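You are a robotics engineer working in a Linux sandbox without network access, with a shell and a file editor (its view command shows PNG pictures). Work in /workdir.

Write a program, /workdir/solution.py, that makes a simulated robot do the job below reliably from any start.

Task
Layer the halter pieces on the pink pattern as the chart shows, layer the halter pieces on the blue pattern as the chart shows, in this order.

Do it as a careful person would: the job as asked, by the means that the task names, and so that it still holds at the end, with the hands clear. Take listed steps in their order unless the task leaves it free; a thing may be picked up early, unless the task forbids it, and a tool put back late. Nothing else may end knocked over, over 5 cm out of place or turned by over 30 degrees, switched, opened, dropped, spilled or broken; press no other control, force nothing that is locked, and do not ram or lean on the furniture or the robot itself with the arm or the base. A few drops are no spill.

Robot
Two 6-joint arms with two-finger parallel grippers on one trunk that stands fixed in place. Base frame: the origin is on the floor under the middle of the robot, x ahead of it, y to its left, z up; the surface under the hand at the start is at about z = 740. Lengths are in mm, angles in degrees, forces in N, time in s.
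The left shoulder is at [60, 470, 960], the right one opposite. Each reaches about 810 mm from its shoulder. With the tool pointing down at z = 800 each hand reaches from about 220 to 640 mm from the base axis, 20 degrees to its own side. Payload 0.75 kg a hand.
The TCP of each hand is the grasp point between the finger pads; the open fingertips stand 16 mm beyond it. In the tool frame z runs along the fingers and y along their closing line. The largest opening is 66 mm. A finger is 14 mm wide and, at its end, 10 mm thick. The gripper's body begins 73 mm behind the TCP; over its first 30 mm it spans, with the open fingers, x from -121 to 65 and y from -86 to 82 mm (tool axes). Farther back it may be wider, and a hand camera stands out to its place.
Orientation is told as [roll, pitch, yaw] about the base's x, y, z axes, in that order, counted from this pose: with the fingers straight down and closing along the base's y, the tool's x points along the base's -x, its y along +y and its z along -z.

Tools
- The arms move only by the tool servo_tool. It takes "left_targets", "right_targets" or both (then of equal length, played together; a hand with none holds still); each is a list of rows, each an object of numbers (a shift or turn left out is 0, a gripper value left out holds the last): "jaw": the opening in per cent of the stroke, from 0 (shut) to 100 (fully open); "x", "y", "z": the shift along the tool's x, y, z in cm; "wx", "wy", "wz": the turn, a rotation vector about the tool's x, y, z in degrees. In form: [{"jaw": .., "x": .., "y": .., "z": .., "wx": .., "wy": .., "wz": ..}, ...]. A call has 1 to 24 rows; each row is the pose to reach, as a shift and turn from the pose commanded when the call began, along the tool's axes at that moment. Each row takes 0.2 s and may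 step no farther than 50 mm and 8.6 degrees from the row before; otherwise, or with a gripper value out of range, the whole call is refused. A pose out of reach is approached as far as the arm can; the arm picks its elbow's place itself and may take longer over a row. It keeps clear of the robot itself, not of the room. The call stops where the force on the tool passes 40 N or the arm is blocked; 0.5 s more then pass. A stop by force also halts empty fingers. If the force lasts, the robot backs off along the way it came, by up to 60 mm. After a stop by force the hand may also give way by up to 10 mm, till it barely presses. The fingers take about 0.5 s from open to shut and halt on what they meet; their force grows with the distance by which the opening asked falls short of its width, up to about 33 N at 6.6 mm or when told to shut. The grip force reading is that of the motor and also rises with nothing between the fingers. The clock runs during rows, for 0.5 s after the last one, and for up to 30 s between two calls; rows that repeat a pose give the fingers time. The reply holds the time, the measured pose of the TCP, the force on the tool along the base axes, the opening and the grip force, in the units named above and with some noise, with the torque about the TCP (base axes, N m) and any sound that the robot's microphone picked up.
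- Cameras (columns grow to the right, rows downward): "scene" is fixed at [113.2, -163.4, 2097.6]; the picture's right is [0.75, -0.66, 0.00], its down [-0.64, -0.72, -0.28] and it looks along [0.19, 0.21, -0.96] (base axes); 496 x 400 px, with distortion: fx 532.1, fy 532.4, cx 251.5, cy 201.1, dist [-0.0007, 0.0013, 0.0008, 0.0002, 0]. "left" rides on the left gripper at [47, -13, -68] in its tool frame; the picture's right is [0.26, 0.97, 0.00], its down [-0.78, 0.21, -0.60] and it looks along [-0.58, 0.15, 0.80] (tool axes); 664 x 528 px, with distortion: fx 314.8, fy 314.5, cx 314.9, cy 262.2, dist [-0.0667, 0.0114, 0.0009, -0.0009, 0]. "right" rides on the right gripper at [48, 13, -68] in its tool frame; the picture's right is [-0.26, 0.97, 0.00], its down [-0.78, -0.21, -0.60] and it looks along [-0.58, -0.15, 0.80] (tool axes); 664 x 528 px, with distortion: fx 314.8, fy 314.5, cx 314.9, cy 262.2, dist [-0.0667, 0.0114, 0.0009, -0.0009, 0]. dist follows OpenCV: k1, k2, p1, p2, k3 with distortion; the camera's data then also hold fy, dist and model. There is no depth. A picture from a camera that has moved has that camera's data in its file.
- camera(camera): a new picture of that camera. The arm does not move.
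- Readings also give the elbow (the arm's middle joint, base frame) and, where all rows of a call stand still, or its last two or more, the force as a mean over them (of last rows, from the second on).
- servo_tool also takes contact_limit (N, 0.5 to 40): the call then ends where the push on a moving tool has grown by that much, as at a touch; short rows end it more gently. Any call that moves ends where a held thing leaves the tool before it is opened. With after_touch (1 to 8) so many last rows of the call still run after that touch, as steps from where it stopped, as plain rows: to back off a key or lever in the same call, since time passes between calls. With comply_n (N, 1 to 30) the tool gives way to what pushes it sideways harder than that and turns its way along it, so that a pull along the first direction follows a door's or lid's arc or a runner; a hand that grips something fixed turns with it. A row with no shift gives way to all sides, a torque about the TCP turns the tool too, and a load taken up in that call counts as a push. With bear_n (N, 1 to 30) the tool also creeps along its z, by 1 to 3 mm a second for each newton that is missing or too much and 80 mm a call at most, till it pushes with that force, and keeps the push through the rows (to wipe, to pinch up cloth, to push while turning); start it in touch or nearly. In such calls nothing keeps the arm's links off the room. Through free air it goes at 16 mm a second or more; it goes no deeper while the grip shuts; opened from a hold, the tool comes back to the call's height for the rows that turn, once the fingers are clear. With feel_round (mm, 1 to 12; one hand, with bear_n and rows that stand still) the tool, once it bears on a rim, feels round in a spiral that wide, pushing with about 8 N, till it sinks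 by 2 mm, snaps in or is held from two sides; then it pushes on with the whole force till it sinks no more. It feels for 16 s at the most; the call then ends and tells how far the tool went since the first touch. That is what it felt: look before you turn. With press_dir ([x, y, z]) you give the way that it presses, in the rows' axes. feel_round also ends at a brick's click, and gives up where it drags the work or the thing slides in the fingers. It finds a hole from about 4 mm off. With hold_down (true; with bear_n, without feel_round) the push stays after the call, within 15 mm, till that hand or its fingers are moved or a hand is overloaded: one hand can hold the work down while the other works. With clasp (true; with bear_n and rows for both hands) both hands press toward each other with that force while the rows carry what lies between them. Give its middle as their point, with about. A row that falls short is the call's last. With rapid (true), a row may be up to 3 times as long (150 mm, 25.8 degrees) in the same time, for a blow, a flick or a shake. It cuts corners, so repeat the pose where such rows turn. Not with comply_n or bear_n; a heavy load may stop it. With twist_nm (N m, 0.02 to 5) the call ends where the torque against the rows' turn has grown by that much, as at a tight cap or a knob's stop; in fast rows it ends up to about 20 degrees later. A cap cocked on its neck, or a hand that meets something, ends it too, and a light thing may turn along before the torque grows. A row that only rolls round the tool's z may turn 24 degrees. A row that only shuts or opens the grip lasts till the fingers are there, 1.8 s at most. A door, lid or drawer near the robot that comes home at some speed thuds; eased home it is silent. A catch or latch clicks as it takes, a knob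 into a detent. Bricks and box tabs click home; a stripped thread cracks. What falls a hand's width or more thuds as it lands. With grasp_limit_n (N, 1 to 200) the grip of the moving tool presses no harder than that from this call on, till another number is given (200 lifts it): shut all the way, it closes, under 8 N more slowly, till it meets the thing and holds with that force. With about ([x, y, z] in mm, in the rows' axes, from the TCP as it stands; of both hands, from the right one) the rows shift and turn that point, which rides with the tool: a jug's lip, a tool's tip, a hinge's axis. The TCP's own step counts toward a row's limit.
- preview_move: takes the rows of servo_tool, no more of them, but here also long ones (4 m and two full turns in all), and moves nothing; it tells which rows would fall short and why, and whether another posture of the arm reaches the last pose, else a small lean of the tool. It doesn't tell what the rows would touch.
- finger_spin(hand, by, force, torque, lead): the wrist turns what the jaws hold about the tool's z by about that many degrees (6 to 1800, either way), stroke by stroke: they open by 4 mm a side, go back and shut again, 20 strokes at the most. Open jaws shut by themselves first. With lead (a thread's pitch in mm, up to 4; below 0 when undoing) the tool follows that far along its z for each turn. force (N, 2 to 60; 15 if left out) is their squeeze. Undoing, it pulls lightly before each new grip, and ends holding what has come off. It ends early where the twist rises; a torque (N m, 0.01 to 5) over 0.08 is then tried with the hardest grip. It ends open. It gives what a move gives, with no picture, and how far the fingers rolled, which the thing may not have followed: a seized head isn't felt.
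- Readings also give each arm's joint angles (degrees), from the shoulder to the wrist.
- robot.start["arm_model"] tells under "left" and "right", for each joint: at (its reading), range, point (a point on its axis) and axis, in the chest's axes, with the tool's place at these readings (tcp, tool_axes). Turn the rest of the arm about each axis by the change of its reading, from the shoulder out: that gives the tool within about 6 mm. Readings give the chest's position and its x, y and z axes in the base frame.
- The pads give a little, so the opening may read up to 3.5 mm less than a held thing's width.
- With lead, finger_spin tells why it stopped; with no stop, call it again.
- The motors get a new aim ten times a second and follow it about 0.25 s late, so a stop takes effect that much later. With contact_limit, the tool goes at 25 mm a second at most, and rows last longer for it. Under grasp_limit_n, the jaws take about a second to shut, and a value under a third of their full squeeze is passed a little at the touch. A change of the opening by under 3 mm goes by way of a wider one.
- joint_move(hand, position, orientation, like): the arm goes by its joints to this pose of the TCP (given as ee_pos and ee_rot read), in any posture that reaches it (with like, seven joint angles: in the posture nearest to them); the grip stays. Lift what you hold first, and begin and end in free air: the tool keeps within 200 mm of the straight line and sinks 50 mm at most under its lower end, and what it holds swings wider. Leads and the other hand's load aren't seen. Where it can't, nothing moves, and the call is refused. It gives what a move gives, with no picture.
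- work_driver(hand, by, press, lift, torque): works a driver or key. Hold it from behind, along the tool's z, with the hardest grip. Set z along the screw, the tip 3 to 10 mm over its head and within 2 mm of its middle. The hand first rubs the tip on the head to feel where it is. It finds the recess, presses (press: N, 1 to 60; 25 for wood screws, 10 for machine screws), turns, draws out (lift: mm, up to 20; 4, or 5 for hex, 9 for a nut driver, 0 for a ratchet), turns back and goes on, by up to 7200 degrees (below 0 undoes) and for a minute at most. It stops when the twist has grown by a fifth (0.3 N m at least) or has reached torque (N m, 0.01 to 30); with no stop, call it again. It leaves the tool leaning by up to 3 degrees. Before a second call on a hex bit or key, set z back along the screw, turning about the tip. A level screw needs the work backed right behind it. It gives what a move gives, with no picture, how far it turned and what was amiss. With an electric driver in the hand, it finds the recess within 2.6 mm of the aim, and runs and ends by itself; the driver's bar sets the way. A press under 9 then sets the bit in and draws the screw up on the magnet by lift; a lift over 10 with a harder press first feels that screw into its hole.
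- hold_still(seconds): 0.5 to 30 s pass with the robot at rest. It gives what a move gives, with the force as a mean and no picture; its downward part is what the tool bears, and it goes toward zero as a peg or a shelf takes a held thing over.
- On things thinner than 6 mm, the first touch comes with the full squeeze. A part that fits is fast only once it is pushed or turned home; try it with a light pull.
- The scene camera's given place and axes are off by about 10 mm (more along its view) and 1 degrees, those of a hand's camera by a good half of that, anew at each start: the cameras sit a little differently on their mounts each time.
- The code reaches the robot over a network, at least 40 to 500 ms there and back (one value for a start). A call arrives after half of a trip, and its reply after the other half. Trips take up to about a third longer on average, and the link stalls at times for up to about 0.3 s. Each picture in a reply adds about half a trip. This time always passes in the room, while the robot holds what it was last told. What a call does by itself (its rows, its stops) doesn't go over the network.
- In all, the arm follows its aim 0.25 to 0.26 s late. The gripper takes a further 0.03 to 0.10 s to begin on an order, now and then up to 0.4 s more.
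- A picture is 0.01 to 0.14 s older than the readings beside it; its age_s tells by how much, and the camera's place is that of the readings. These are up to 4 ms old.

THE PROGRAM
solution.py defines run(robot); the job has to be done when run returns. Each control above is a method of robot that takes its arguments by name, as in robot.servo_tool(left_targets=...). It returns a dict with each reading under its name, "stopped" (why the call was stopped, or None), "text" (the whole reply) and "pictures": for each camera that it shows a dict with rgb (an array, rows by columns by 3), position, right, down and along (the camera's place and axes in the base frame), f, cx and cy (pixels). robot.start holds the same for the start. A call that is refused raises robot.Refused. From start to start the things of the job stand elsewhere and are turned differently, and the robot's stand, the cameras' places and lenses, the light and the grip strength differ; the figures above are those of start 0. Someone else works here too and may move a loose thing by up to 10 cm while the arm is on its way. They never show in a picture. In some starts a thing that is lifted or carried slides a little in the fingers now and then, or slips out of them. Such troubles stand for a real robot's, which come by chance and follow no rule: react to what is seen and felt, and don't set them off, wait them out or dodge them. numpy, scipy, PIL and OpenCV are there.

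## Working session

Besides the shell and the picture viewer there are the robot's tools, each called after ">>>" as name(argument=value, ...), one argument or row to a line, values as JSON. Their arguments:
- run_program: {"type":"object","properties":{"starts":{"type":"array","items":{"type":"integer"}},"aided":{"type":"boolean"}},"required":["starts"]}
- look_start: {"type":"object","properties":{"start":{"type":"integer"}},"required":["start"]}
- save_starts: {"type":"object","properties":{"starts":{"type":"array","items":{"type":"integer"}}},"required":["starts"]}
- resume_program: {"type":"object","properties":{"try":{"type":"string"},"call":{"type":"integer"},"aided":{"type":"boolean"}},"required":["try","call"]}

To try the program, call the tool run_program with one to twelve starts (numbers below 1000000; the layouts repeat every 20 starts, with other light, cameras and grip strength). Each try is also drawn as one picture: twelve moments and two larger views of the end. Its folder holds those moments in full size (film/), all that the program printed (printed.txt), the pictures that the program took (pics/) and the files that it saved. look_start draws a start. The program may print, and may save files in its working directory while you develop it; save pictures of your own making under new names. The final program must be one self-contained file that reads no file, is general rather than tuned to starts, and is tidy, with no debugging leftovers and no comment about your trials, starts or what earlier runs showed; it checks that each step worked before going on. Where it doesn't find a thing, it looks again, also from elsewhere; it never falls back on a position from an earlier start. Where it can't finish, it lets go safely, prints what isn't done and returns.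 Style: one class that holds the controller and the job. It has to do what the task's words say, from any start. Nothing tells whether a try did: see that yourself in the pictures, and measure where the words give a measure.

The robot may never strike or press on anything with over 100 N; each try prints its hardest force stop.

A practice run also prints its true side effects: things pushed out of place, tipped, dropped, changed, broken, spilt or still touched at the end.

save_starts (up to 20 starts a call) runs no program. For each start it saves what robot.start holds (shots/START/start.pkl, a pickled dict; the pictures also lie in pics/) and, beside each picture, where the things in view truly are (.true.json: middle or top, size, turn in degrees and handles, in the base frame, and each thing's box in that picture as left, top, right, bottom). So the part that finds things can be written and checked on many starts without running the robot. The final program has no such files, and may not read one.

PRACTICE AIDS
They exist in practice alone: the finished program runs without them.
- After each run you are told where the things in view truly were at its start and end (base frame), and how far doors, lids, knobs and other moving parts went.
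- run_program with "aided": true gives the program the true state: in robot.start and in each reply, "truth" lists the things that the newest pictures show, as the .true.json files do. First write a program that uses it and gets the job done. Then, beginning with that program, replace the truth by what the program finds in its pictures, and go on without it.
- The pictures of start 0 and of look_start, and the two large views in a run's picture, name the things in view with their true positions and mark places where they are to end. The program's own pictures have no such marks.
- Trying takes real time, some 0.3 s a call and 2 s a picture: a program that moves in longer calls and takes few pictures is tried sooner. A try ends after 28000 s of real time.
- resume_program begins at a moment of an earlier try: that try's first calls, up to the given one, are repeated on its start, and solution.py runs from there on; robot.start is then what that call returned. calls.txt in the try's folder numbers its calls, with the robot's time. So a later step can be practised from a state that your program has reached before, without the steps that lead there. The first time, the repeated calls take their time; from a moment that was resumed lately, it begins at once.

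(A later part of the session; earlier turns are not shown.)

```bash
cd /workdir; cat dev/core.py
```

```text
"""Layers the halter pieces on the pink pattern and then on the blue one.

Lengths are in mm and angles in radians. A hand's pose is the middle between its fingertips with the tool's
axes. Places are told in the frame of the cutting mat's grid, which lies close to the robot's base frame.
"""
from types import SimpleNamespace

import cv2
import numpy as np
from scipy import ndimage
from scipy.spatial.transform import Rotation

HANDS = ("left", "right")
JOINTS = [0, 1, 3, 4, 5, 6]
UP = np.array([0.0, 0.0, 1.0])
DOWNWARD = np.diag([-1.0, 1.0, -1.0])
STROKE = 66.0
TIP = np.array([3.8, 0.0, 16.0])
FRICTION = np.radians([[-0.15, -1.4, -0.4, -0.17, -0.35, -0.25], [0.15, 0.95, 0.4, 0.17, 0.35, 0.25]])

# Silhouette of a fingertip, from the middle of its end: pairs of points along three edges.
FINGER_EDGES = np.array([[[3.5, 0, 0], [-3.5, 0, 0]], [[-5.4, 0.1, -1.2], [-15.4, 2.8, -30]],
                         [[11.2, 14.4, -30], [5.2, 2.4, -1.2]]])

MAT_Z = 749.0
GRID = np.array([19.95, 20.0])

# Half of a cloth piece's outline, from the apex round to the middle of the base.
HALF_OUTLINE = np.array([[75, 0], [71.6, 5], [66.4, 10], [53.4, 20], [38.3, 30], [21.1, 40], [2.2, 50],
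                         [-19.3, 60], [-31.7, 65], [-46.3, 70], [-54.6, 72], [-63, 73], [-64.8, 70],
                         [-67.1, 65], [-68.7, 60], [-70.8, 50], [-72.3, 40], [-74.1, 20], [-74.8, 0]])
OUTLINE = np.vstack([HALF_OUTLINE, HALF_OUTLINE[-2:0:-1] * [1, -1]])
CORNERS = np.array([[75.0, 0.0], [-63.0, 73.0], [-63.0, -73.0]])
WEIGHT_CENTRE = np.array([-17.0, 0.0])
PATTERN_SCALE = 1.067


def rotation(vector):
    return Rotation.from_rotvec(vector).as_matrix()


def rotvec(matrix):
    return Rotation.from_matrix(matrix).as_rotvec()


def unit(v):
    return v / np.linalg.norm(v, axis=-1, keepdims=True)


def wrap(value, period=2 * np.pi):
    return (value + period / 2) % period - period / 2


def turned(points, angle):
    c, s = np.cos(angle), np.sin(angle)
    return np.asarray(points) @ np.array([[c, s], [-s, c]])


def placed(points, pose):
    return turned(points, pose[2]) + pose[:2]


def raised(points, z):
    points = np.asarray(points, float)
    return np.concatenate([points, np.broadcast_to(z, points.shape[:-1])[..., None]], -1)


def tool_axes(yaw, tilt=0.0):
    """Fingers down, turned about the vertical, then tilted about their closing line."""
    return rotation(UP * yaw) @ rotation([0, tilt, 0]) @ DOWNWARD


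def camera_axes(picture):
    u, _, v = np.linalg.svd(np.column_stack([picture["right"], picture["down"], picture["along"]]))
    return u @ v


def project(picture, place, axes, points):
    """Pixels of points; those outside the lens's field fall far off the picture."""
    local = (points - place) @ axes
    depth = np.maximum(local[..., 2], 1e-3)
    x, y = local[..., 0] / depth, local[..., 1] / depth
    k1, k2, p1, p2, k3 = picture.get("dist", np.zeros(5))
    r2 = np.minimum(x * x + y * y, 4.0)
    radial = 1 + r2 * (k1 + r2 * (k2 + r2 * k3))
    u = picture["f"] * (x * radial + 2 * p1 * x * y + p2 * (r2 + 2 * x * x)) + picture["cx"]
    v = picture.get("fy", picture["f"]) * (y * radial + p1 * (r2 + 2 * y * y) + 2 * p2 * x * y) + picture["cy"]
    return np.where((r2 < 4.0)[..., None], np.stack([u, v], -1), -1e3)


def rays(picture, pixels):
    lens = np.array([[picture["f"], 0, picture["cx"]], [0, picture.get("fy", picture["f"]), picture["cy"]], [0, 0, 1]])
    flat = cv2.undistortPointsIter(np.asarray(pixels, float).reshape(-1, 1, 2), lens,
                                   np.asarray(picture.get("dist", np.zeros(5)), float), None, None, (3, 20, 1e-9))
    return raised(flat.reshape(-1, 2), 1.0)


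def sample(image, pixels):
    flat = pixels.reshape(pixels.shape[0], -1, 2).astype(np.float32)
    values = cv2.remap(image, flat[..., 0], flat[..., 1], cv2.INTER_LINEAR)
    return values.reshape(pixels.shape[:-1] + image.shape[2:])


def rim(outline, count):
    """Evenly spaced points on a closed outline, with their outward normals."""
    closed = np.vstack([outline, outline[:1]])
    run = np.r_[0, np.cumsum(np.linalg.norm(np.diff(closed, axis=0), axis=1))]
    at = (np.arange(count) + 0.5) * run[-1] / count
    side = np.searchsorted(run, at) - 1
    along = unit(closed[side + 1] - closed[side])
    return closed[side] + along * (at - run[side])[:, None], np.column_stack([along[:, 1], -along[:, 0]])


class GiveUp(Exception):
    """A step cannot be done."""


class HalterJob:
    def __init__(self, robot):
        self.robot = robot
        self.state = robot.start
        self.arms = {hand: self.describe_arm(hand) for hand in HANDS}
        self.grid_origin = None

    # ---------------------------------------------------------------- kinematics

    def describe_arm(self, hand):
        model, chest = self.state["arm_model"][hand], np.array(self.state["chest position"])
        picture = self.state["pictures"][hand]
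        tcp, axes = self.read_pose(hand)
        u, _, v = np.linalg.svd(np.array(model["tool_axes"]).T)
        arm = SimpleNamespace(
            name=hand, home=np.radians(model["at"])[JOINTS], limits=np.radians(model["range"])[JOINTS],
            points=np.array(model["point"])[JOINTS] + chest, pivots=unit(np.array(model["axis"])[JOINTS]),
            tcp=np.array(model["tcp"]) + chest, axes=u @ v, side=1.0 if hand == "left" else -1.0,
            mount=axes.T @ (picture["position"] - tcp), mount_axes=axes.T @ camera_axes(picture),
            errors=np.zeros(24), expected=np.zeros(24), sightings=[], tip=TIP.copy(),
            band=FRICTION.copy(), slide=np.full(6, 0.5),
            command=(tcp, axes), jaw=STROKE)
        arm.q = arm.aim = arm.home
        return arm

    def read_pose(self, hand):
        turn = Rotation.from_euler("xyz", self.state[hand + "_ee_rot"], degrees=True).as_matrix()
        return np.array(self.state[hand + "_ee_pos"], float), turn @ DOWNWARD

    @staticmethod
    def chain(arm, q):
        """The TCP, the tool's axes, and the joints' axes and places, as the robot itself reckons them."""
        axes, shift, pivots, points = np.eye(3), np.zeros(3), np.empty((6, 3)), np.empty((6, 3))
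        for i, turn in enumerate(rotation(arm.pivots * (q - arm.home)[:, None])):
            pivots[i], points[i] = axes @ arm.pivots[i], axes @ arm.points[i] + shift
            axes = axes @ turn
            shift = points[i] - axes @ arm.points[i]
        return axes @ arm.tcp + shift, axes @ arm.axes, pivots, points

    def true_chain(self, arm, q):
        """The same with the arm's errors: joint offsets, sag, and the turn and shift of its foot."""
        tcp, _, pivots, points = self.chain(arm, q)
        load = np.cross(pivots, tcp - points)[:, 2] / 400
        tcp, axes, pivots, points = self.chain(arm, q + arm.errors[:6] + arm.errors[6:12] * load)
        turn, foot = rotation(arm.errors[12:15]), arm.points[1]
        shift = foot + arm.errors[15:18] - turn @ foot
        return turn @ tcp + shift, turn @ axes, pivots @ turn.T, points @ turn.T + shift, load

    def tip_pose(self, arm, q=None):
        tcp, axes = self.true_chain(arm, arm.q if q is None else q)[:2]
        return tcp + axes @ (arm.tip + arm.errors[21:] - arm.expected[21:]), axes

    def camera_pose(self, arm, q):
        tcp, axes = self.true_chain(arm, q)[:2]
        return tcp + axes @ (arm.mount + arm.errors[21:]), axes @ rotation(arm.errors[18:21]) @ arm.mount_axes

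    def solve(self, arm, place, axes, seed, as_read=False):
        """Joint readings for a pose of the fingertips, or of the TCP as read; and how far they miss it."""
        q = seed.copy()
        for _ in range(40):
            at, now, pivots, points = (self.chain if as_read else self.true_chain)(arm, q)[:4]
            if not as_read:
                at = at + now @ (arm.tip + arm.errors[21:] - arm.expected[21:])
            miss = np.r_[place - at, 200 * rotvec(axes @ now.T)]
            if np.linalg.norm(miss) < 0.02:
                break
            jacobian = np.vstack([np.cross(pivots, at - points).T, 200 * pivots.T])
            step = np.linalg.solve(jacobian.T @ jacobian + 9 * np.eye(6), jacobian.T @ miss)
            q = np.clip(q + step / max(1, np.abs(step).max() / 0.4), *arm.limits.T)
        return q, np.linalg.norm(miss)

    # ---------------------------------------------------------------- motion

    def note(self, reply):
        self.state = reply
        for arm in self.arms.values():
            seed = np.radians(reply[arm.name + "_joint angles"])[JOINTS]
            arm.q = self.solve(arm, *self.read_pose(arm.name), seed, as_read=True)[0]

    def send(self, arm, poses, **options):
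        """Plays (TCP, axes, opening) rows as the robot reckons them; returns why it stopped, if it did."""
        rows, (tcp, axes) = [], arm.command
        for place, turn, jaw in poses:
            spin = rotvec(axes.T @ turn)
            parts = int(max(np.linalg.norm(place - tcp) / 48, np.linalg.norm(spin) / np.radians(8.3))) + 1
            rows += [(tcp + (place - tcp) * k / parts, axes @ rotation(spin * k / parts), jaw)
                     for k in range(1, parts + 1)]
            tcp, axes = place, turn
        for first in range(0, len(rows), 24):
            tcp, axes = arm.command
            targets = []
            for place, turn, jaw in rows[first:first + 24]:
                values = np.r_[axes.T @ (place - tcp) / 10, np.degrees(rotvec(axes.T @ turn)), 100 * jaw / STROKE]
                targets.append(dict(zip(("x", "y", "z", "wx", "wy", "wz", "jaw"), values.tolist())))
            self.note(self.robot.servo_tool(**{arm.name + "_targets": targets}, **options))
            arm.command, arm.jaw = (place, turn), jaw
            if self.state["stopped"]:
                arm.command, arm.aim, arm.slide = self.read_pose(arm.name), arm.q, np.full(6, 0.5)
                return self.state["stopped"]
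        return None

    def led(self, arm):
        """The pose to command: each joint's aim is led by its friction, toward the way it last moved."""
        return self.chain(arm, arm.aim + arm.band[0] + arm.slide * (arm.band[1] - arm.band[0]))[:2]

    @staticmethod
    def learn_friction(arm):
        short = arm.aim - arm.q
        share = np.where(arm.slide == 1, [[0.4], [1]], np.where(arm.slide == 0, [[1], [0.4]], 0.4))
        band = np.clip(arm.band + share * short, -0.07, 0.07)
        width = np.clip(band[1] - band[0], 0.4 * np.ptp(FRICTION, axis=0), 3 * np.ptp(FRICTION, axis=0))
        held = band[0] + arm.slide * (band[1] - band[0])
        arm.band = np.array([held - arm.slide * width, held + (1 - arm.slide) * width])

    def follow(self, arm, poses, jaw=None, rest=1, touching=False, **options):
        """Runs the fingertips through poses, a row each."""
        jaws = np.broadcast_to(arm.jaw if jaw is None else jaw, len(poses))
        rows = []
        for (place, axes), opening in zip(poses, jaws):
            q, miss = self.solve(arm, place, axes, arm.aim)
            if miss > 3:
                raise GiveUp(f"the {arm.name} hand cannot reach {np.round(place)}")
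            arm.slide = np.clip(arm.slide + 3 * (q - arm.aim) / (arm.band[1] - arm.band[0]), 0, 1)
            arm.aim = q
            rows.append((*self.led(arm), opening))
        stopped = self.send(arm, rows + rows[-1:] * rest, **options)
        if rest and not touching and not stopped:
            self.learn_friction(arm)
        return stopped

    @staticmethod
    def line(start, end, step=35.0, turn=0.12):
        spin = rotvec(start[1].T @ end[1])
        count = int(max(np.linalg.norm(end[0] - start[0]) / step, np.linalg.norm(spin) / turn)) + 1
        return [(start[0] + (end[0] - start[0]) * k / count, start[1] @ rotation(spin * k / count))
                for k in range(1, count + 1)]

    def aimed(self, arm):
        return self.tip_pose(arm, arm.aim)

    def move(self, arm, place, axes=None, step=35.0, **options):
        start = self.aimed(arm)
        end = np.asarray(place, float), start[1] if axes is None else axes
        return self.follow(arm, self.line(start, end, step), **options)

    def settle(self, arm, within=0.8, tries=4):
        """Urges on each joint that friction holds short of its aim."""
        for _ in range(tries):
            if np.linalg.norm(self.tip_pose(arm)[0] - self.aimed(arm)[0]) < within:
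                break
            short = arm.aim - arm.q
            arm.slide = np.where(np.abs(short) > np.radians(0.07), short > 0, arm.slide).astype(float)
            self.send(arm, [(*self.led(arm), arm.jaw)] * 2)
            self.learn_friction(arm)

    def posture(self, arm, place, axes):
        """A first guess of the joints, elbow up, for a pose."""
        reach = (np.asarray(place) - 215 * axes[:, 2] - arm.points[1])[:2]
        bearing = np.arctan2(reach[1], reach[0])
        yaw = np.arctan2(-axes[0, 1], axes[1, 1])
        sense = arm.pivots[0, 2]
        return np.array([sense * bearing, 0.5, 1.5, 0.0, 1.1, wrap(yaw - bearing) * -sense])

    # ---------------------------------------------------------------- calibration

    def look(self, arm):
        """A picture from a hand at rest, with the camera's true pose; the mat's grid refines the arm's errors."""
        picture = self.robot.camera(camera=arm.name)["pictures"][arm.name]
        axes = camera_axes(picture) @ arm.mount_axes.T
        q = self.solve(arm, picture["position"] - axes @ arm.mount, axes, arm.q, as_read=True)[0]
        arm.q = q
        return self.register(arm, picture, q)

    def register(self, arm, picture, q):
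        place, axes = self.camera_pose(arm, q)
        found = self.fit_grid(picture, place, axes, sure=len(arm.sightings) >= 3)
        if found is not None:
            axes, height, node = found
            if self.grid_origin is None:
                self.grid_origin = place[:2] + node
            place = np.r_[place[:2] + wrap(self.grid_origin - place[:2] - node, GRID), MAT_Z + height]
            arm.sightings.append((q, place, axes))
            self.calibrate(arm)
        return SimpleNamespace(picture=picture, place=place, axes=axes, arm=arm, on_grid=found is not None,
                               image=cv2.GaussianBlur(picture["rgb"].astype(np.float32), (0, 0), 0.7))

    def calibrate(self, arm):
        spread = np.r_[np.radians([0.6, 0.5, 0.5, 3, 3, 3]), np.radians([0.4] * 6), np.radians([0.3] * 3), [6, 6, 3],
                       np.radians([0.4] * 3), [1.5] * 3]
        scale = np.r_[[1 / 0.3] * 3, [1 / np.radians(0.06)] * 3]
        for _ in range(3):
            normal, pull = np.diag(spread ** -2.0), (arm.expected - arm.errors) / spread ** 2
            for q, place, axes in arm.sightings[:6] + arm.sightings[6:][-24:]:
                _, tool, pivots, points, load = self.true_chain(arm, q)
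                at, now = self.camera_pose(arm, q)
                joints = np.vstack([np.cross(pivots, at - points).T, pivots.T])
                foot = np.vstack([np.cross(np.eye(3), at - points[1]).T, np.eye(3)])
                zero = np.zeros((3, 3))
                jacobian = np.hstack([joints, joints * load, foot, np.eye(6, 3), np.block([[zero, tool], [tool, zero]])])
                jacobian *= scale[:, None]
                miss = np.r_[place - at, rotvec(axes @ now.T)] * scale
                weight = 1 / np.sqrt(1 + miss @ miss / 50)
                normal += weight * jacobian.T @ jacobian
                pull += weight * jacobian.T @ miss
            arm.errors = arm.errors + np.linalg.solve(normal, pull)

    @staticmethod
    def mat_mask(rgb):
        red, green, blue = cv2.split(cv2.GaussianBlur(rgb.astype(np.float32), (0, 0), 1.5) + 4)
        return (green > 1.12 * red) & (green > 0.97 * blue) & (green > 35)

    def grid_lines(self, rgb):
        """Pixels on thin bright lines of the mat, with the lines' directions and strengths."""
        mat = cv2.erode(self.mat_mask(rgb).astype(np.uint8), np.ones((7, 7), np.uint8)) > 0
        light = cv2.GaussianBlur(np.log(rgb.astype(np.float32).sum(2) + 30), (0, 0), 1.2)
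        gx, gy = cv2.Sobel(light, -1, 1, 0) / 8, cv2.Sobel(light, -1, 0, 1) / 8
        xx, yy, xy = (cv2.Sobel(light, -1, *order) / 4 for order in ((2, 0), (0, 2), (1, 1)))
        a, b = (yy - xx) / 2, -xy
        strength = np.hypot(a, b) - (xx + yy) / 2
        across = np.arctan2(b, a) / 2
        offset = (gx * np.cos(across) + gy * np.sin(across)) / np.maximum(strength, 1e-6)
        ridge = mat & (xx + yy < 0) & (strength > 0.002)
        mean_a, mean_b, total = (cv2.GaussianBlur(v * strength * ridge, (0, 0), 2.5) for v in (a, b, np.hypot(a, b)))
        straight = np.hypot(mean_a, mean_b) / (total + 1e-12)
        v, u = np.nonzero(ridge & (np.abs(offset) < 0.6) & (straight > 0.7))
        best = np.argsort(-(strength * straight)[v, u])[:5000]
        v, u = v[best], u[best]
        pixels = np.column_stack([u + offset[v, u] * np.cos(across[v, u]), v + offset[v, u] * np.sin(across[v, u])])
        angle = np.arctan2(mean_b[v, u], mean_a[v, u]) / 2
        return pixels, np.column_stack([-np.sin(angle), np.cos(angle)]), strength[v, u]

    def fit_grid(self, picture, place, axes, sure):
        """The camera's axes, its height and the way to a grid node under it, or None without a clear grid."""
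        pixels, along, strength = self.grid_lines(picture["rgb"])
        if len(pixels) < 400:
            return None
        sight = unit(rays(picture, pixels))
        planes = unit(np.cross(sight, rays(picture, pixels + along)))
        near = (sight @ axes[2]) < -0.45
        if near.sum() < 400:
            return None
        sight, planes = sight[near], planes[near]
        trust = np.minimum(strength[near] / np.percentile(strength[near], 70), 1)
        each = np.arange(len(sight))

        # Each line's plane of sight holds one of the grid's two directions.
        askew = np.abs((planes @ axes.T)[:, :2]) / np.sqrt(np.maximum(1 - (sight @ axes.T)[:, :2] ** 2, 0.05))
        across = 1 - askew.argmin(1)
        trust = trust * (askew.min(1) < (0.15 if sure else 0.25))

        # Under the right turn and height the lines fall evenly spaced; their phase gives the node.
        span, few = np.radians([0] if sure else np.arange(-7.5, 8, 1.25)), np.nonzero(trust)[0][::1 if sure else 5]
        heights = place[2] - MAT_Z + np.arange(-6, 7) * (0.5 if sure else 2.0)
        members, best = np.eye(2, dtype=np.float32)[across[few]] * trust[few, None].astype(np.float32), -1
        for turn in rotation(np.stack(np.meshgrid(span, span, span), -1).reshape(-1, 3)) @ axes:
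            seen = sight[few] @ turn.T
            slope = seen[np.arange(len(few)), across[few]] / -seen[:, 2] / GRID[across[few]]
            phase = np.outer(2 * np.pi * heights, slope).astype(np.float32)
            sums = np.cos(phase) @ members + 1j * (np.sin(phase) @ members)
            score = np.abs(sums).sum(1)
            if score.max() > best:
                best, axes, height = score.max(), turn, heights[score.argmax()]
                node = np.angle(sums[score.argmax()]) / (2 * np.pi) * GRID

        for width in (4, 3, 2, 1.5, 1, 0.8, 0.8, 0.8):
            seen = sight @ axes.T
            hit = seen * (height / -seen[:, 2:])
            slant = np.eye(3)[across] + np.outer(hit[each, across] / height, UP)
            pixel = np.linalg.norm((slant @ axes)[:, :2], axis=1) * (hit @ axes[:, 2]) / picture["f"]
            miss = wrap(hit[each, across] - node[across], GRID[across]) / pixel
            jacobian = np.column_stack([np.cross(hit, slant), slant[:, 2], -np.eye(2)[across]]) / pixel[:, None]
            weight = trust / (1 + (miss / width) ** 2) ** 2
            normal = jacobian.T * weight @ jacobian + 1e-3 * np.eye(6)
            step = -np.linalg.solve(normal, jacobian.T * weight @ miss)
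            axes, height, node = rotation(step[:3]) @ axes, height + step[3], node + step[4:]
        doubt = np.sqrt(np.diag(np.linalg.inv(normal)))
        if trust[np.abs(miss) < 1].sum() < 0.6 * trust.sum() or doubt[3:].max() > 0.7:
            return None
        return axes, height, node

    def find_fingertips(self, arm, picture, opening):
        """Fits the fingertips' silhouettes, which tells how the camera sits on its mount; returns the fit's share."""
        steps = [np.linspace(0, 1, n)[:, None] for n in (6, 20, 20)]
        half = np.vstack([a + (b - a) * t for (a, b), t in zip(FINGER_EDGES, steps)]) + [0, opening / 2, 0]
        runs = np.vstack([np.tile(unit(b - a), (len(t), 1)) for (a, b), t in zip(FINGER_EDGES, steps)])
        points, runs = np.vstack([half, half * [1, -1, 1]]) + TIP, np.vstack([runs, runs * [-1, 1, -1]])

        def seen(shift, where=points):
            return project(picture, arm.mount + shift, arm.mount_axes, where)

        def outward(shift):
            along = unit(seen(shift, points + runs) - seen(shift))
            return np.column_stack([-along[:, 1], along[:, 0]])

        light = cv2.GaussianBlur(picture["rgb"].max(2).astype(np.float32), (0, 0), 0.9)
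        shifts = np.stack(np.meshgrid(*[np.arange(-20, 21, 1.33)] * 3), -1).reshape(-1, 1, 3)
        pixels, normals, level = seen(shifts), outward(np.zeros(3)), np.log(light + 15)
        contrast = sample(level, pixels + 3.5 * normals) - sample(level, pixels - 3.5 * normals)
        shift = shifts[np.argmax(np.clip(contrast, -0.4, 0.4).mean(1)), 0]
        for span in (5, 3, 2, 2):
            pixels, normals, t = seen(shift), outward(shift), np.arange(-span, span, 0.1)
            probe = pixels[:, None] + t[:, None] * normals[:, None]
            rise = sample(light, probe + 0.7 * normals[:, None]) - sample(light, probe - 0.7 * normals[:, None])
            miss = t[rise.argmax(1)]
            weight = np.clip(rise.max(1) / 10, 0, 1) / (1 + (2 * miss / span) ** 2) ** 2
            jacobian = np.column_stack([((seen(shift + d) - pixels) * normals).sum(1) for d in np.eye(3)])
            shift = shift + np.linalg.solve(jacobian.T * weight @ jacobian + np.eye(3), jacobian.T * weight @ miss)
        arm.errors[21:] = arm.expected[21:] = shift
        return np.mean((np.abs(miss) < 1.2) & (rise.max(1) > 2))

    # ---------------------------------------------------------------- outlines

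    def fit_outline(self, view, outline, pose, z, spans=(10, 5, 2.5, 1.5, 1.5)):
        """Draws an outline onto the colour edges near it; returns its pose, and each rim point's miss or NaN."""
        points, normals = rim(outline, 120)
        pose, size = np.array(pose, float), np.array(view.image.shape[1::-1])
        for span in spans:
            at, out, t = placed(points, pose), turned(normals, pose[2]), np.arange(-span - 1, span + 1.01, 0.25)
            pixels = project(view.picture, view.place, view.axes, raised(at[:, None] + t[:, None] * out[:, None], z))
            colours = sample(view.image, pixels)
            visible = ((pixels > 2) & (pixels < size - 3)).all((1, 2)) & (colours.max(2).min(1) > 45)
            change = np.linalg.norm(colours[:, 8:] - colours[:, :-8], axis=2)
            miss = t[4:-4][change.argmax(1)]
            weight = visible * np.clip(change.max(1) / 20, 0, 1) / (1 + (2 * miss / span) ** 2) ** 2
            lever = at - pose[:2]
            jacobian = np.column_stack([out, lever[:, 0] * out[:, 1] - lever[:, 1] * out[:, 0]])
            pose += np.linalg.solve(jacobian.T * weight @ jacobian + np.diag([0.1, 0.1, 300]), jacobian.T * weight @ miss)
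        return pose, np.where(visible, miss, np.nan)
```

```bash
cd /workdir; cat dev/xlib.py; cat dev/e13.py
```

```text
import pickle, time
np.set_printoptions(precision=1, suppress=True, linewidth=170)
D = np.radians
_log = open('log.txt', 'w')
def print(*a, **k):
    _log.write(' '.join(str(x) for x in a) + '\n'); _log.flush()
class Spy:
    def __init__(s, robot): s.r = robot; s.start = robot.start; s.truth = robot.start.get('truth'); s.Refused = robot.Refused
    def camera(s, **k):
        r = s.r.camera(**k); s.truth = r.get('truth'); return r
    def __getattr__(s, n): return getattr(s.r, n)
class X(HalterJob):
    n = 0; off = np.zeros(2)
    def show(s, arm, tag):
        p, R = s.tip_pose(arm); a = s.aimed(arm)[0]; h = arm.name; l = s.state
        print(f"  {tag:8s} t={l['time_s']:.0f} {h[0]} tip {p} miss {p-a} Fz {l[h+'_wrist_force'][2]} open {l[h+'_opening']} {l[h+'_grasp_force']} {(l['stopped'] or '')[:70]}", flush=True)
    def save(s, pic, cam, name):
        cv2.imwrite(f'x_{s.n:02d}_{name}_{cam}.png', pic['rgb'][:, :, ::-1]); s.n += 1
    def tell(s, tag, names):
        for x in s.robot.truth or []:
            if any(n in x['name'] for n in names) and not any(y['centre']==x['centre'] for y in s.robot.start['truth']):
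                print('   T', tag, x['name'][:4], [int(v) for v in x['centre']], np.array(x.get('corners', [0])).astype(int).tolist(), x.get('top_z', x.get('yaw')))
    def snap(s, cam, name, names=()):
        r = s.robot.camera(camera=cam); s.save(r['pictures'][cam], cam, name); s.tell(name, names)
        return r
    def T(s, name, k=0):
        return [x for x in s.robot.start['truth'] if name in x['name']][k]
    def calib(s, arm, centre):
        x, y = centre; sd = arm.side
        s.move(arm, [x, y, 900], tool_axes(0), rest=2)
        pic = s.robot.camera(camera=arm.name)['pictures'][arm.name]
        s.find_fingertips(arm, pic, STROKE)
        s.register(arm, pic, arm.q)
        for p, R in (([x, y, 830], tool_axes(-sd*D(70))), ([x+40, y-sd*70, 850], tool_axes(-sd*D(20), D(-15)))):
            s.move(arm, p, R, rest=2); v = s.look(arm)
    def grip(s, arm, openings, **kw):
        s.note(s.robot.servo_tool(**{arm.name + '_targets': [{'jaw': 100*o/STROKE} for o in openings]}, **kw)); arm.jaw = openings[-1]
    def locate(s, arm, name, near, z, tag='', yaw=0.0):
        s.move(arm, raised(np.asarray(near) + turned([25, 0], yaw), 900), tool_axes(yaw, D(5)), jaw=STROKE, rest=2); v = s.look(arm)
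        if tag: s.save(v.picture, arm.name, tag); s.tell(tag, [name, 'pattern'])
        t = min((x for x in s.robot.truth if name in x['name']), key=lambda x: np.linalg.norm(np.array(x['centre'][:2]) - near))
        c = np.array(t['centre'][:2]); best = None
        for q in np.array(t['corners'])[:, :2]:
            a0 = np.arctan2(*(q - c)[::-1])
            for a in (a0, a0 + D(122), a0 - D(122)):
                pose, miss = s.fit_outline(v, OUTLINE, np.r_[c + s.off - turned(WEIGHT_CENTRE, a), a], z, spans=(8, 4, 2.5, 1.5, 1.5))
                if best is None or (np.abs(miss) < 0.7).sum() > best[0]: best = (np.abs(miss) < 0.7).sum(), np.isfinite(miss).sum(), pose
        print('  piece', best[2][:2], round(np.degrees(wrap(best[2][2])), 1), best[:2], 'top', t['top_z'])
        return best[2], t['top_z']
    def path(s, arm, pts, R, step=15, **kw):
        poses = []; cur = s.aimed(arm)
        for p in pts: poses += s.line(cur, (np.array(p, float), R), step); cur = poses[-1]
        return s.follow(arm, poses, **kw)
    def touch(s, arm, g, R, z, force):
        h = arm.name
        s.move(arm, raised(g, z+9), R, step=15, rest=1); s.settle(arm, 1.2, 2)
        s.move(arm, raised(g, z+2.5), R, step=3, rest=2, touching=True); base = s.state[h+'_wrist_force'][2]
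        step = np.clip((np.linalg.norm(g - arm.points[1, :2])/330)**2, 0.6, 3); depth = z + 0.5 - step/2; rec = [(round(s.tip_pose(arm)[0][2], 1), base)]
        for k in range(10):
            s.move(arm, raised(g, depth), R, step=3, rest=1, touching=True); f = s.state[h+'_wrist_force'][2]; rec.append((round(s.tip_pose(arm)[0][2], 1), f))
            if f - base > force and s.tip_pose(arm)[0][2] < z + 2: break
            depth -= step
        print('  touch', ' '.join(f'{a}:{b}' for a, b in rec), 'xy', s.tip_pose(arm)[0][:2] - g)
        return s.tip_pose(arm)[0][2]
    def pinch(s, arm, g, R, w, z, force=4):
        s.move(arm, raised(g, z+40), R, jaw=w, rest=0); h = arm.name
        z = s.touch(arm, g, R, z, force); rec = []
        for k in range(4):
            t = s.state['time_s']; s.grip(arm, [0]); rec.append(f"{s.state['time_s']-t:.1f}s {s.state[h+'_opening']}mm {s.state[h+'_grasp_force']}N")
            if k == 0 and not hasattr(s, 'told'): s.told = 1; print('   text', s.state['text'][:150].replace(chr(10), ' '))
            if s.state[h+'_opening'] < 3 and k: break
        print('  shut', rec)
        s.move(arm, raised(g, z+15), step=4, rest=1); s.show(arm, 'lifted')
        return s.state[h + '_opening'] > 0.7 and not s.state['stopped'], z
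def variant(robot, n):
    return int(abs(robot.start['pictures']['left']['position'][0])*1e4) % n
def _send(s, arm, poses, **o):
    r = HalterJob.send(s, arm, poses, **o)
    if r: print('  STOP', arm.name, s.state['time_s'], r[:110], s.tip_pose(arm)[0])
    return r
X.send = _send
def nudge(s, arm, delta):
    p, R = s.tip_pose(arm); q = s.solve(arm, p + delta, R, arm.q)[0]; arm.aim = arm.aim + q - arm.q
    s.send(arm, [(*s.led(arm), arm.jaw)]); return s.tip_pose(arm)[0] - p
X.nudge = nudge
def sink(s, arm, g, R, z, floor, extra=0):
    """down to height floor, or to a touch"""
    s.move(arm, raised(g, z+14), R, step=20, rest=1)
    s.move(arm, raised(g, z+8), R, step=4, rest=1)
    s.move(arm, raised(g, z+4), R, step=4, rest=1); rec = []; still = 0
    for k in range(16):
        now = s.tip_pose(arm)[0][2]; left = now - floor
        if left < 0.15: break
        step = min(max(0.6*(now - max(floor, z+0.5)), 0.7), left); d = s.nudge(arm, np.array([0, 0, -step]))
        rec.append(f"{s.tip_pose(arm)[0][2]:.1f}:{s.state[arm.name+'_wrist_force'][2]:.0f}")
        still = still + 1 if (-d[2] < 0.25*step and now < z + 2) else 0
        if still > extra: break
    print('   sink', ' '.join(rec), 'xy', s.tip_pose(arm)[0][:2] - g)
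    return s.tip_pose(arm)[0][2]
X.sink = sink
def run(robot):
    import traceback
    try: experiment(robot)
    except Exception: print(traceback.format_exc()[-500:])
def land(s, arm, g, R, z, force=4):
    h = arm.name
    s.move(arm, raised(g, z+14), R, step=20, rest=1); s.settle(arm, 1.5, 1)
    s.move(arm, raised(g, z+8), R, step=4, rest=1)
    s.move(arm, raised(g, z+3.5), R, step=4, rest=1); rec = []
    base = s.state[h+'_wrist_force'][2]; soft = np.clip((np.linalg.norm(g - arm.points[1, :2])/330)**2, 0.6, 2.5)
    for k in range(14):
        now = s.tip_pose(arm)[0][2]; step = max(0.7*(now - z - 0.5), soft); d = s.nudge(arm, np.array([0, 0, -step])); f = s.state[h+'_wrist_force'][2]
        rec.append(f"{s.tip_pose(arm)[0][2]:.1f}:{f:.0f}")
        if -d[2] > 0.5*step and now + d[2] > z + 1.5: base = f
        if f - base > force and -d[2] < 0.3*step: break
    print('   land', ' '.join(rec), 'xy', s.tip_pose(arm)[0][:2] - g)
    return s.tip_pose(arm)[0][2]
X.land = land
def grip(s, arm, openings, **kw):
    s.note(s.robot.servo_tool(**{arm.name + '_targets': [{'jaw': 100*o/STROKE} for o in openings]}, **kw)); arm.jaw = openings[-1]
    if s.state['stopped']:
        print('  GRIPSTOP', s.state[arm.name+'_opening'], s.tip_pose(arm)[0], s.state['stopped'])
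        arm.command, arm.aim, arm.slide = s.read_pose(arm.name), arm.q, np.full(6, 0.5)
X.grip = grip
def curve(s, arm, poses, step=8, **kw):
    rows = []; cur = s.aimed(arm)
    for p in poses: rows += s.line(cur, (np.array(p[0], float), p[1]), step); cur = rows[-1]
    return s.follow(arm, rows, **kw)
X.curve = curve
def straddle(s, arm, pose, st, R, z=749, slow=False):
    g = placed([75 - st, 0], pose); w = min(66, 2*np.interp(st+6, 75-HALF_OUTLINE[:11, 0], HALF_OUTLINE[:11, 1]) + 14); h = arm.name
    s.move(arm, raised(g, z+40), R, jaw=w, rest=0); z = s.land(arm, g, R, z); t = s.state['time_s']
    s.grip(arm, [0], grasp_limit_n=7 if slow else 200); s.grip(arm, [0], grasp_limit_n=200); o1 = s.state[h+'_opening'], s.state[h+'_grasp_force']
    at = turned(s.tip_pose(arm)[0][:2] - placed([75, 0], pose), -pose[2]); t = s.state['time_s'] - t
    stop = s.move(arm, raised(g, z+18), step=6, rest=1); o2 = s.state[h+'_opening']
    print('PINCH st', st, at, 'slow', slow, round(t, 1), o1, o2, 'STOP' if stop else '')
    return (o2 > 0.5 and not stop), g, z
X.straddle = straddle

STARTS = {252032.1: 16, 251914.7: 1, 252018.3: 2, 251889.7: 3, 251888.2: 4, 251893.5: 5, 251906.5: 6, 251910.6: 7, 251833.9: 9, 251901.0: 10, 251978.7: 11, 251921.6: 13, 251881.8: 15, 251965.6: 17, 251890.9: 18, 251951.6: 19}
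def start_number(robot): return STARTS.get(round(robot.start['pictures']['scene']['f'] + 1000*round(robot.start['pictures']['scene']['cx'], 1), 1), -1)
def reach_tilt(s, arm, p, yaw=0.0, prefer=0.0, limit=583):
    for t in prefer - D(np.arange(0, 90, 2.5)):
        if np.linalg.norm(np.asarray(p) - 216*tool_axes(yaw, t)[:, 2] - arm.points[1]) < limit: return t
    raise GiveUp('reach')
X.reach_tilt = reach_tilt
def locate(s, arm, name, near, z, tag='', yaw=0.0):
    eye = raised(np.asarray(near) + turned([25, 0], yaw), 900)
    s.move(arm, eye, tool_axes(yaw, s.reach_tilt(arm, eye, yaw, D(5))), jaw=STROKE, rest=2); v = s.look(arm); s.view = v
    if tag: s.save(v.picture, arm.name, tag); s.tell(tag, [name, 'pattern', 'piece'])
    t = min((x for x in s.robot.truth if name in x['name']), key=lambda x: np.linalg.norm(np.array(x['centre'][:2]) - near))
    c = np.array(t['centre'][:2]); best = None
    if 'pattern' in t['name']:
        pose, miss = s.fit_outline(v, OUTLINE*PATTERN_SCALE, np.r_[c, 0], z); print('  pattern', pose[:2], round(np.degrees(pose[2]), 1), (np.abs(miss) < 0.7).sum(), np.isfinite(miss).sum(), 'true', c); return pose, 753
    for q in np.array(t['corners'])[:, :2]:
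        a0 = np.arctan2(*(q - c)[::-1])
        for a in (a0, a0 + D(122), a0 - D(122)):
            pose, miss = s.fit_outline(v, OUTLINE, np.r_[c + s.off - turned(WEIGHT_CENTRE, a), a], z, spans=(8, 4, 2.5, 1.5, 1.5))
            if best is None or (np.abs(miss) < 0.7).sum() > best[0]: best = (np.abs(miss) < 0.7).sum(), np.isfinite(miss).sum(), pose
    print('  piece', best[2][:2], round(np.degrees(wrap(best[2][2])), 1), int(best[0]), int(best[1]), 'top', t['top_z'])
    return best[2], t['top_z']
X.locate = locate
def tell(s, tag, names):
    s.told = getattr(s, 'told', None) or {str(x['centre']) + str(x.get('corners')) for x in s.robot.start['truth']}
    for x in s.robot.truth or []:
        key = str(x['centre']) + str(x.get('corners'))
        if any(n in x['name'] for n in names) and key not in s.told:
            s.told.add(key); print('   T', tag, x['name'][:4], [int(v) for v in x['centre']], str(np.array(x.get('corners', [0])).astype(int).tolist()).replace(', ', ' '), x.get('top_z', x.get('yaw')))
X.tell = tell
def shape(s, arm, name, tag):
    r = s.robot.camera(camera=arm.name); s.save(r['pictures'][arm.name], arm.name, tag); p = s.tip_pose(arm)[0]
    ts = [x for x in s.robot.truth if name in x['name'] and x['centre'][2] > 765]
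    if not ts: return 'unseen'
    t = min(ts, key=lambda x: np.linalg.norm(np.array(x['centre']) - p)); c = np.array(t['corners'])
    low = c[c[:, 2] < p[2] - 50] if (c[:, 2] < p[2] - 50).any() else c
    return f"w{np.linalg.norm(low[:, None] - low, axis=2).max():.0f}/c{t['centre'][0]-p[0]:+.0f},{t['centre'][2]-p[2]:.0f}/b{low[:, 0].mean()-p[0]:+.0f},{low[:, 2].min()-p[2]:.0f}"
X.shape = shape
def straddle(s, arm, pose, st, R, z=749, slow=False):
    g = placed([75 - st, 0], pose); w = min(66, 2*np.interp(st+6, 75-HALF_OUTLINE[:11, 0], HALF_OUTLINE[:11, 1]) + 14); h = arm.name
    s.move(arm, raised(g, z+40), R, jaw=w, rest=0); z = s.land(arm, g, R, z); n = 0
    for k in range(5):
        s.grip(arm, [0], grasp_limit_n=7 if slow and k == 0 else 200); n += bool(s.state['stopped'])
        if k and s.state[h+'_grasp_force'] > 14: break
    o1 = s.state[h+'_opening'], s.state[h+'_grasp_force']
    s.at = turned(s.tip_pose(arm)[0][:2] - placed([75, 0], pose), -pose[2]); s.stops = n
    stop = s.move(arm, raised(g, z+18), step=6, rest=1); o2 = s.state[h+'_opening']
    print('PINCH st', st, s.at, 'stops', n, o1, o2, 'STOP' if stop else '')
    return (o2 > 0.5 and not stop), g, z
X.straddle = straddle
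def flatness(s, arm, name, tag, save=True):
    r = s.robot.camera(camera=arm.name); p = s.tip_pose(arm)[0]
    if save: s.save(r['pictures'][arm.name], arm.name, tag)
    ts = [x for x in s.robot.truth if name in x['name']]
    if not ts: return None
    t = min(ts, key=lambda x: np.linalg.norm(np.array(x['centre']) - p)); c = np.array(t['corners'])
    return np.array(t['centre']) - [p[0], p[1], 749], np.linalg.norm(c[:, None, 1] - c[:, 1], axis=-1).max(), t['top_z'] - p[2]
X.flatness = flatness
def flatness(s, arm, name, tag, d, save=True):
    r = s.robot.camera(camera=arm.name); p = s.tip_pose(arm)[0]
    if save: s.save(r['pictures'][arm.name], arm.name, tag)
    ts = [x for x in s.robot.truth if name in x['name']]
    if not ts: return None
    t = min(ts, key=lambda x: np.linalg.norm(np.array(x['centre'][:2]) - p[:2] + 80*d)); c = np.array(t['corners']); v = turned(d, np.pi/2); m = np.array(t['centre'][:2]) - p[:2]
    return dict(w=int(np.ptp(c[:, :2] @ v)), z=int(t['centre'][2] - 749), a=int(m @ d), l=int(m @ v))
X.flatness = flatness
END = ((104, 0, 46, 0, 0), (130, 0, 20, 0, 0), (144, 0, 5, 0, 0))
S = dict(
 U1=((10, 0, 125, 0, 0), (15, 0, 100, 0, 0), (60, 0, 75, 0, 0)) + END,
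 U2=((-25, 0, 125, 0, 0), (-20, 0, 105, 0, 0), (30, 0, 98, 0, 0), (75, 0, 85, 0, 0), (115, 0, 58, 0, 0), (138, 0, 25, 0, 0), (144, 0, 5, 0, 0)),
 U3=((5, 0, 125, 0, 0), (10, 0, 105, 0, 0), (22, 30, 96, 0, 0), (36, -30, 90, 0, 0), (50, 30, 84, 0, 0), (64, -30, 77, 0, 0), (85, 15, 65, 0, 0)) + END,
 U4=((5, 0, 125, 0, 0), (10, 0, 105, 0, 0), (22, 0, 96, 0, 40), (36, 0, 90, 0, -40), (50, 0, 84, 0, 40), (64, 0, 77, 0, -40), (85, 0, 65, 0, 0)) + END,
 U5=((10, 0, 125, 38, 0), (15, 0, 88, 38, 0), (60, 0, 66, 38, 0), (104, 0, 42, 15, 0)) + END[1:],
 U6=((10, 0, 145, -30, 0), (15, 0, 118, -30, 0), (65, 0, 92, -30, 0), (108, 0, 56, -20, 0), (132, 0, 24, -10, 0), (144, 0, 5, 0, 0)),
 U7=((45, 0, 130, 0, 0), (40, 0, 100, 0, 0), (10, 0, 80, 0, 0), (-10, 0, 62, 0, 0), (40, 0, 62, 0, 0), (100, 0, 62, 0, 0), (135, 0, 50, 0, 0), (160, 0, 20, 0, 0), (168, 0, 5, 0, 0)),
 U8=((0, 0, 125, 0, 0), (25, 0, 100, 0, 0), (65, 0, 75, 0, 0)) + END,
 F1=((-15, 0, 130, 0, 0), (-15, 0, 105, 0, 0), (-5, 0, 85, 0, 0), (30, 0, 65, 0, 0), (70, 0, 45, 0, 0), (115, 0, 22, 0, 0)))
def experiment(robot):
    s = X(Spy(robot)); rng = np.random.default_rng(int(robot.start['pictures']['left']['rgb'].sum()))
    arm = s.arms['right']; h = 'right'; P = np.array(s.T('blue')['centre'][:2]); s.calib(arm, P + [60, -60])
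    for name, k in (('lining', 0), ('gold', 1), ('lining', 1), ('mesh', 1)):
        near = np.array(s.T(name, k)['centre'][:2]); pose, tz = s.locate(arm, name, near, 751); u = turned([1, 0], pose[2]); sg = -np.sign(u[0])
        if tz > 752: continue
        t0 = s.reach_tilt(arm, raised(placed([70, 0], pose), 750)); R = tool_axes(0, t0); d0 = np.degrees(t0)
        ok, g, z = s.straddle(arm, pose, 7, R)
        if not ok: s.grip(arm, [50]); s.move(arm, raised(g, 850)); continue
        def way(pts): return [(raised(p, z + dz), tool_axes(D(yw), s.reach_tilt(arm, raised(p, z + dz), D(yw), D(t)))) for p, dz, t, yw in pts]
        s.curve(arm, way([(g - u*a, b, 0, 0) for a, b in ((30, 45), (70, 95), (80, 150))]), step=12, rest=0)
        for var in rng.permutation(list(S)):
            d = np.array([-sg, 0.0]) * (-1 if var[0] == 'F' else 1); v = turned(d, np.pi/2); b = np.array([250.0 if d[0] > 0 else 400, -40.0])
            pts = [(b + d*a + v*l, dz, -sg*c, yw) for a, l, dz, c, yw in S[var]]
            s.curve(arm, way([(pts[0][0], 150, pts[0][2], 0)]), step=20, rest=0); s.curve(arm, way(pts[:1]), rest=2); hang = s.shape(arm, name, 'hang' + var)
            s.curve(arm, way(pts[1:]), step=45 if var == 'U8' else 9, rest=1)
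            print('R', name, k, var, hang.split('/')[0], s.flatness(arm, name, 'end' + var, d)); e = pts[-1][0]
            s.curve(arm, way([(e - d*30, 48, 0, 0), (e - d*85, 105, 0, 0), (e - d*95, 150, 0, 0)]), step=14, rest=0)
            if s.state[h + '_opening'] < 0.5: print('LOST'); break
        s.curve(arm, way([([320, -210], 160, 0, 0), ([320, -210], 90, 0, 0)]), step=25, rest=0); s.grip(arm, [50]); s.move(arm, [350, -150, 900])
```

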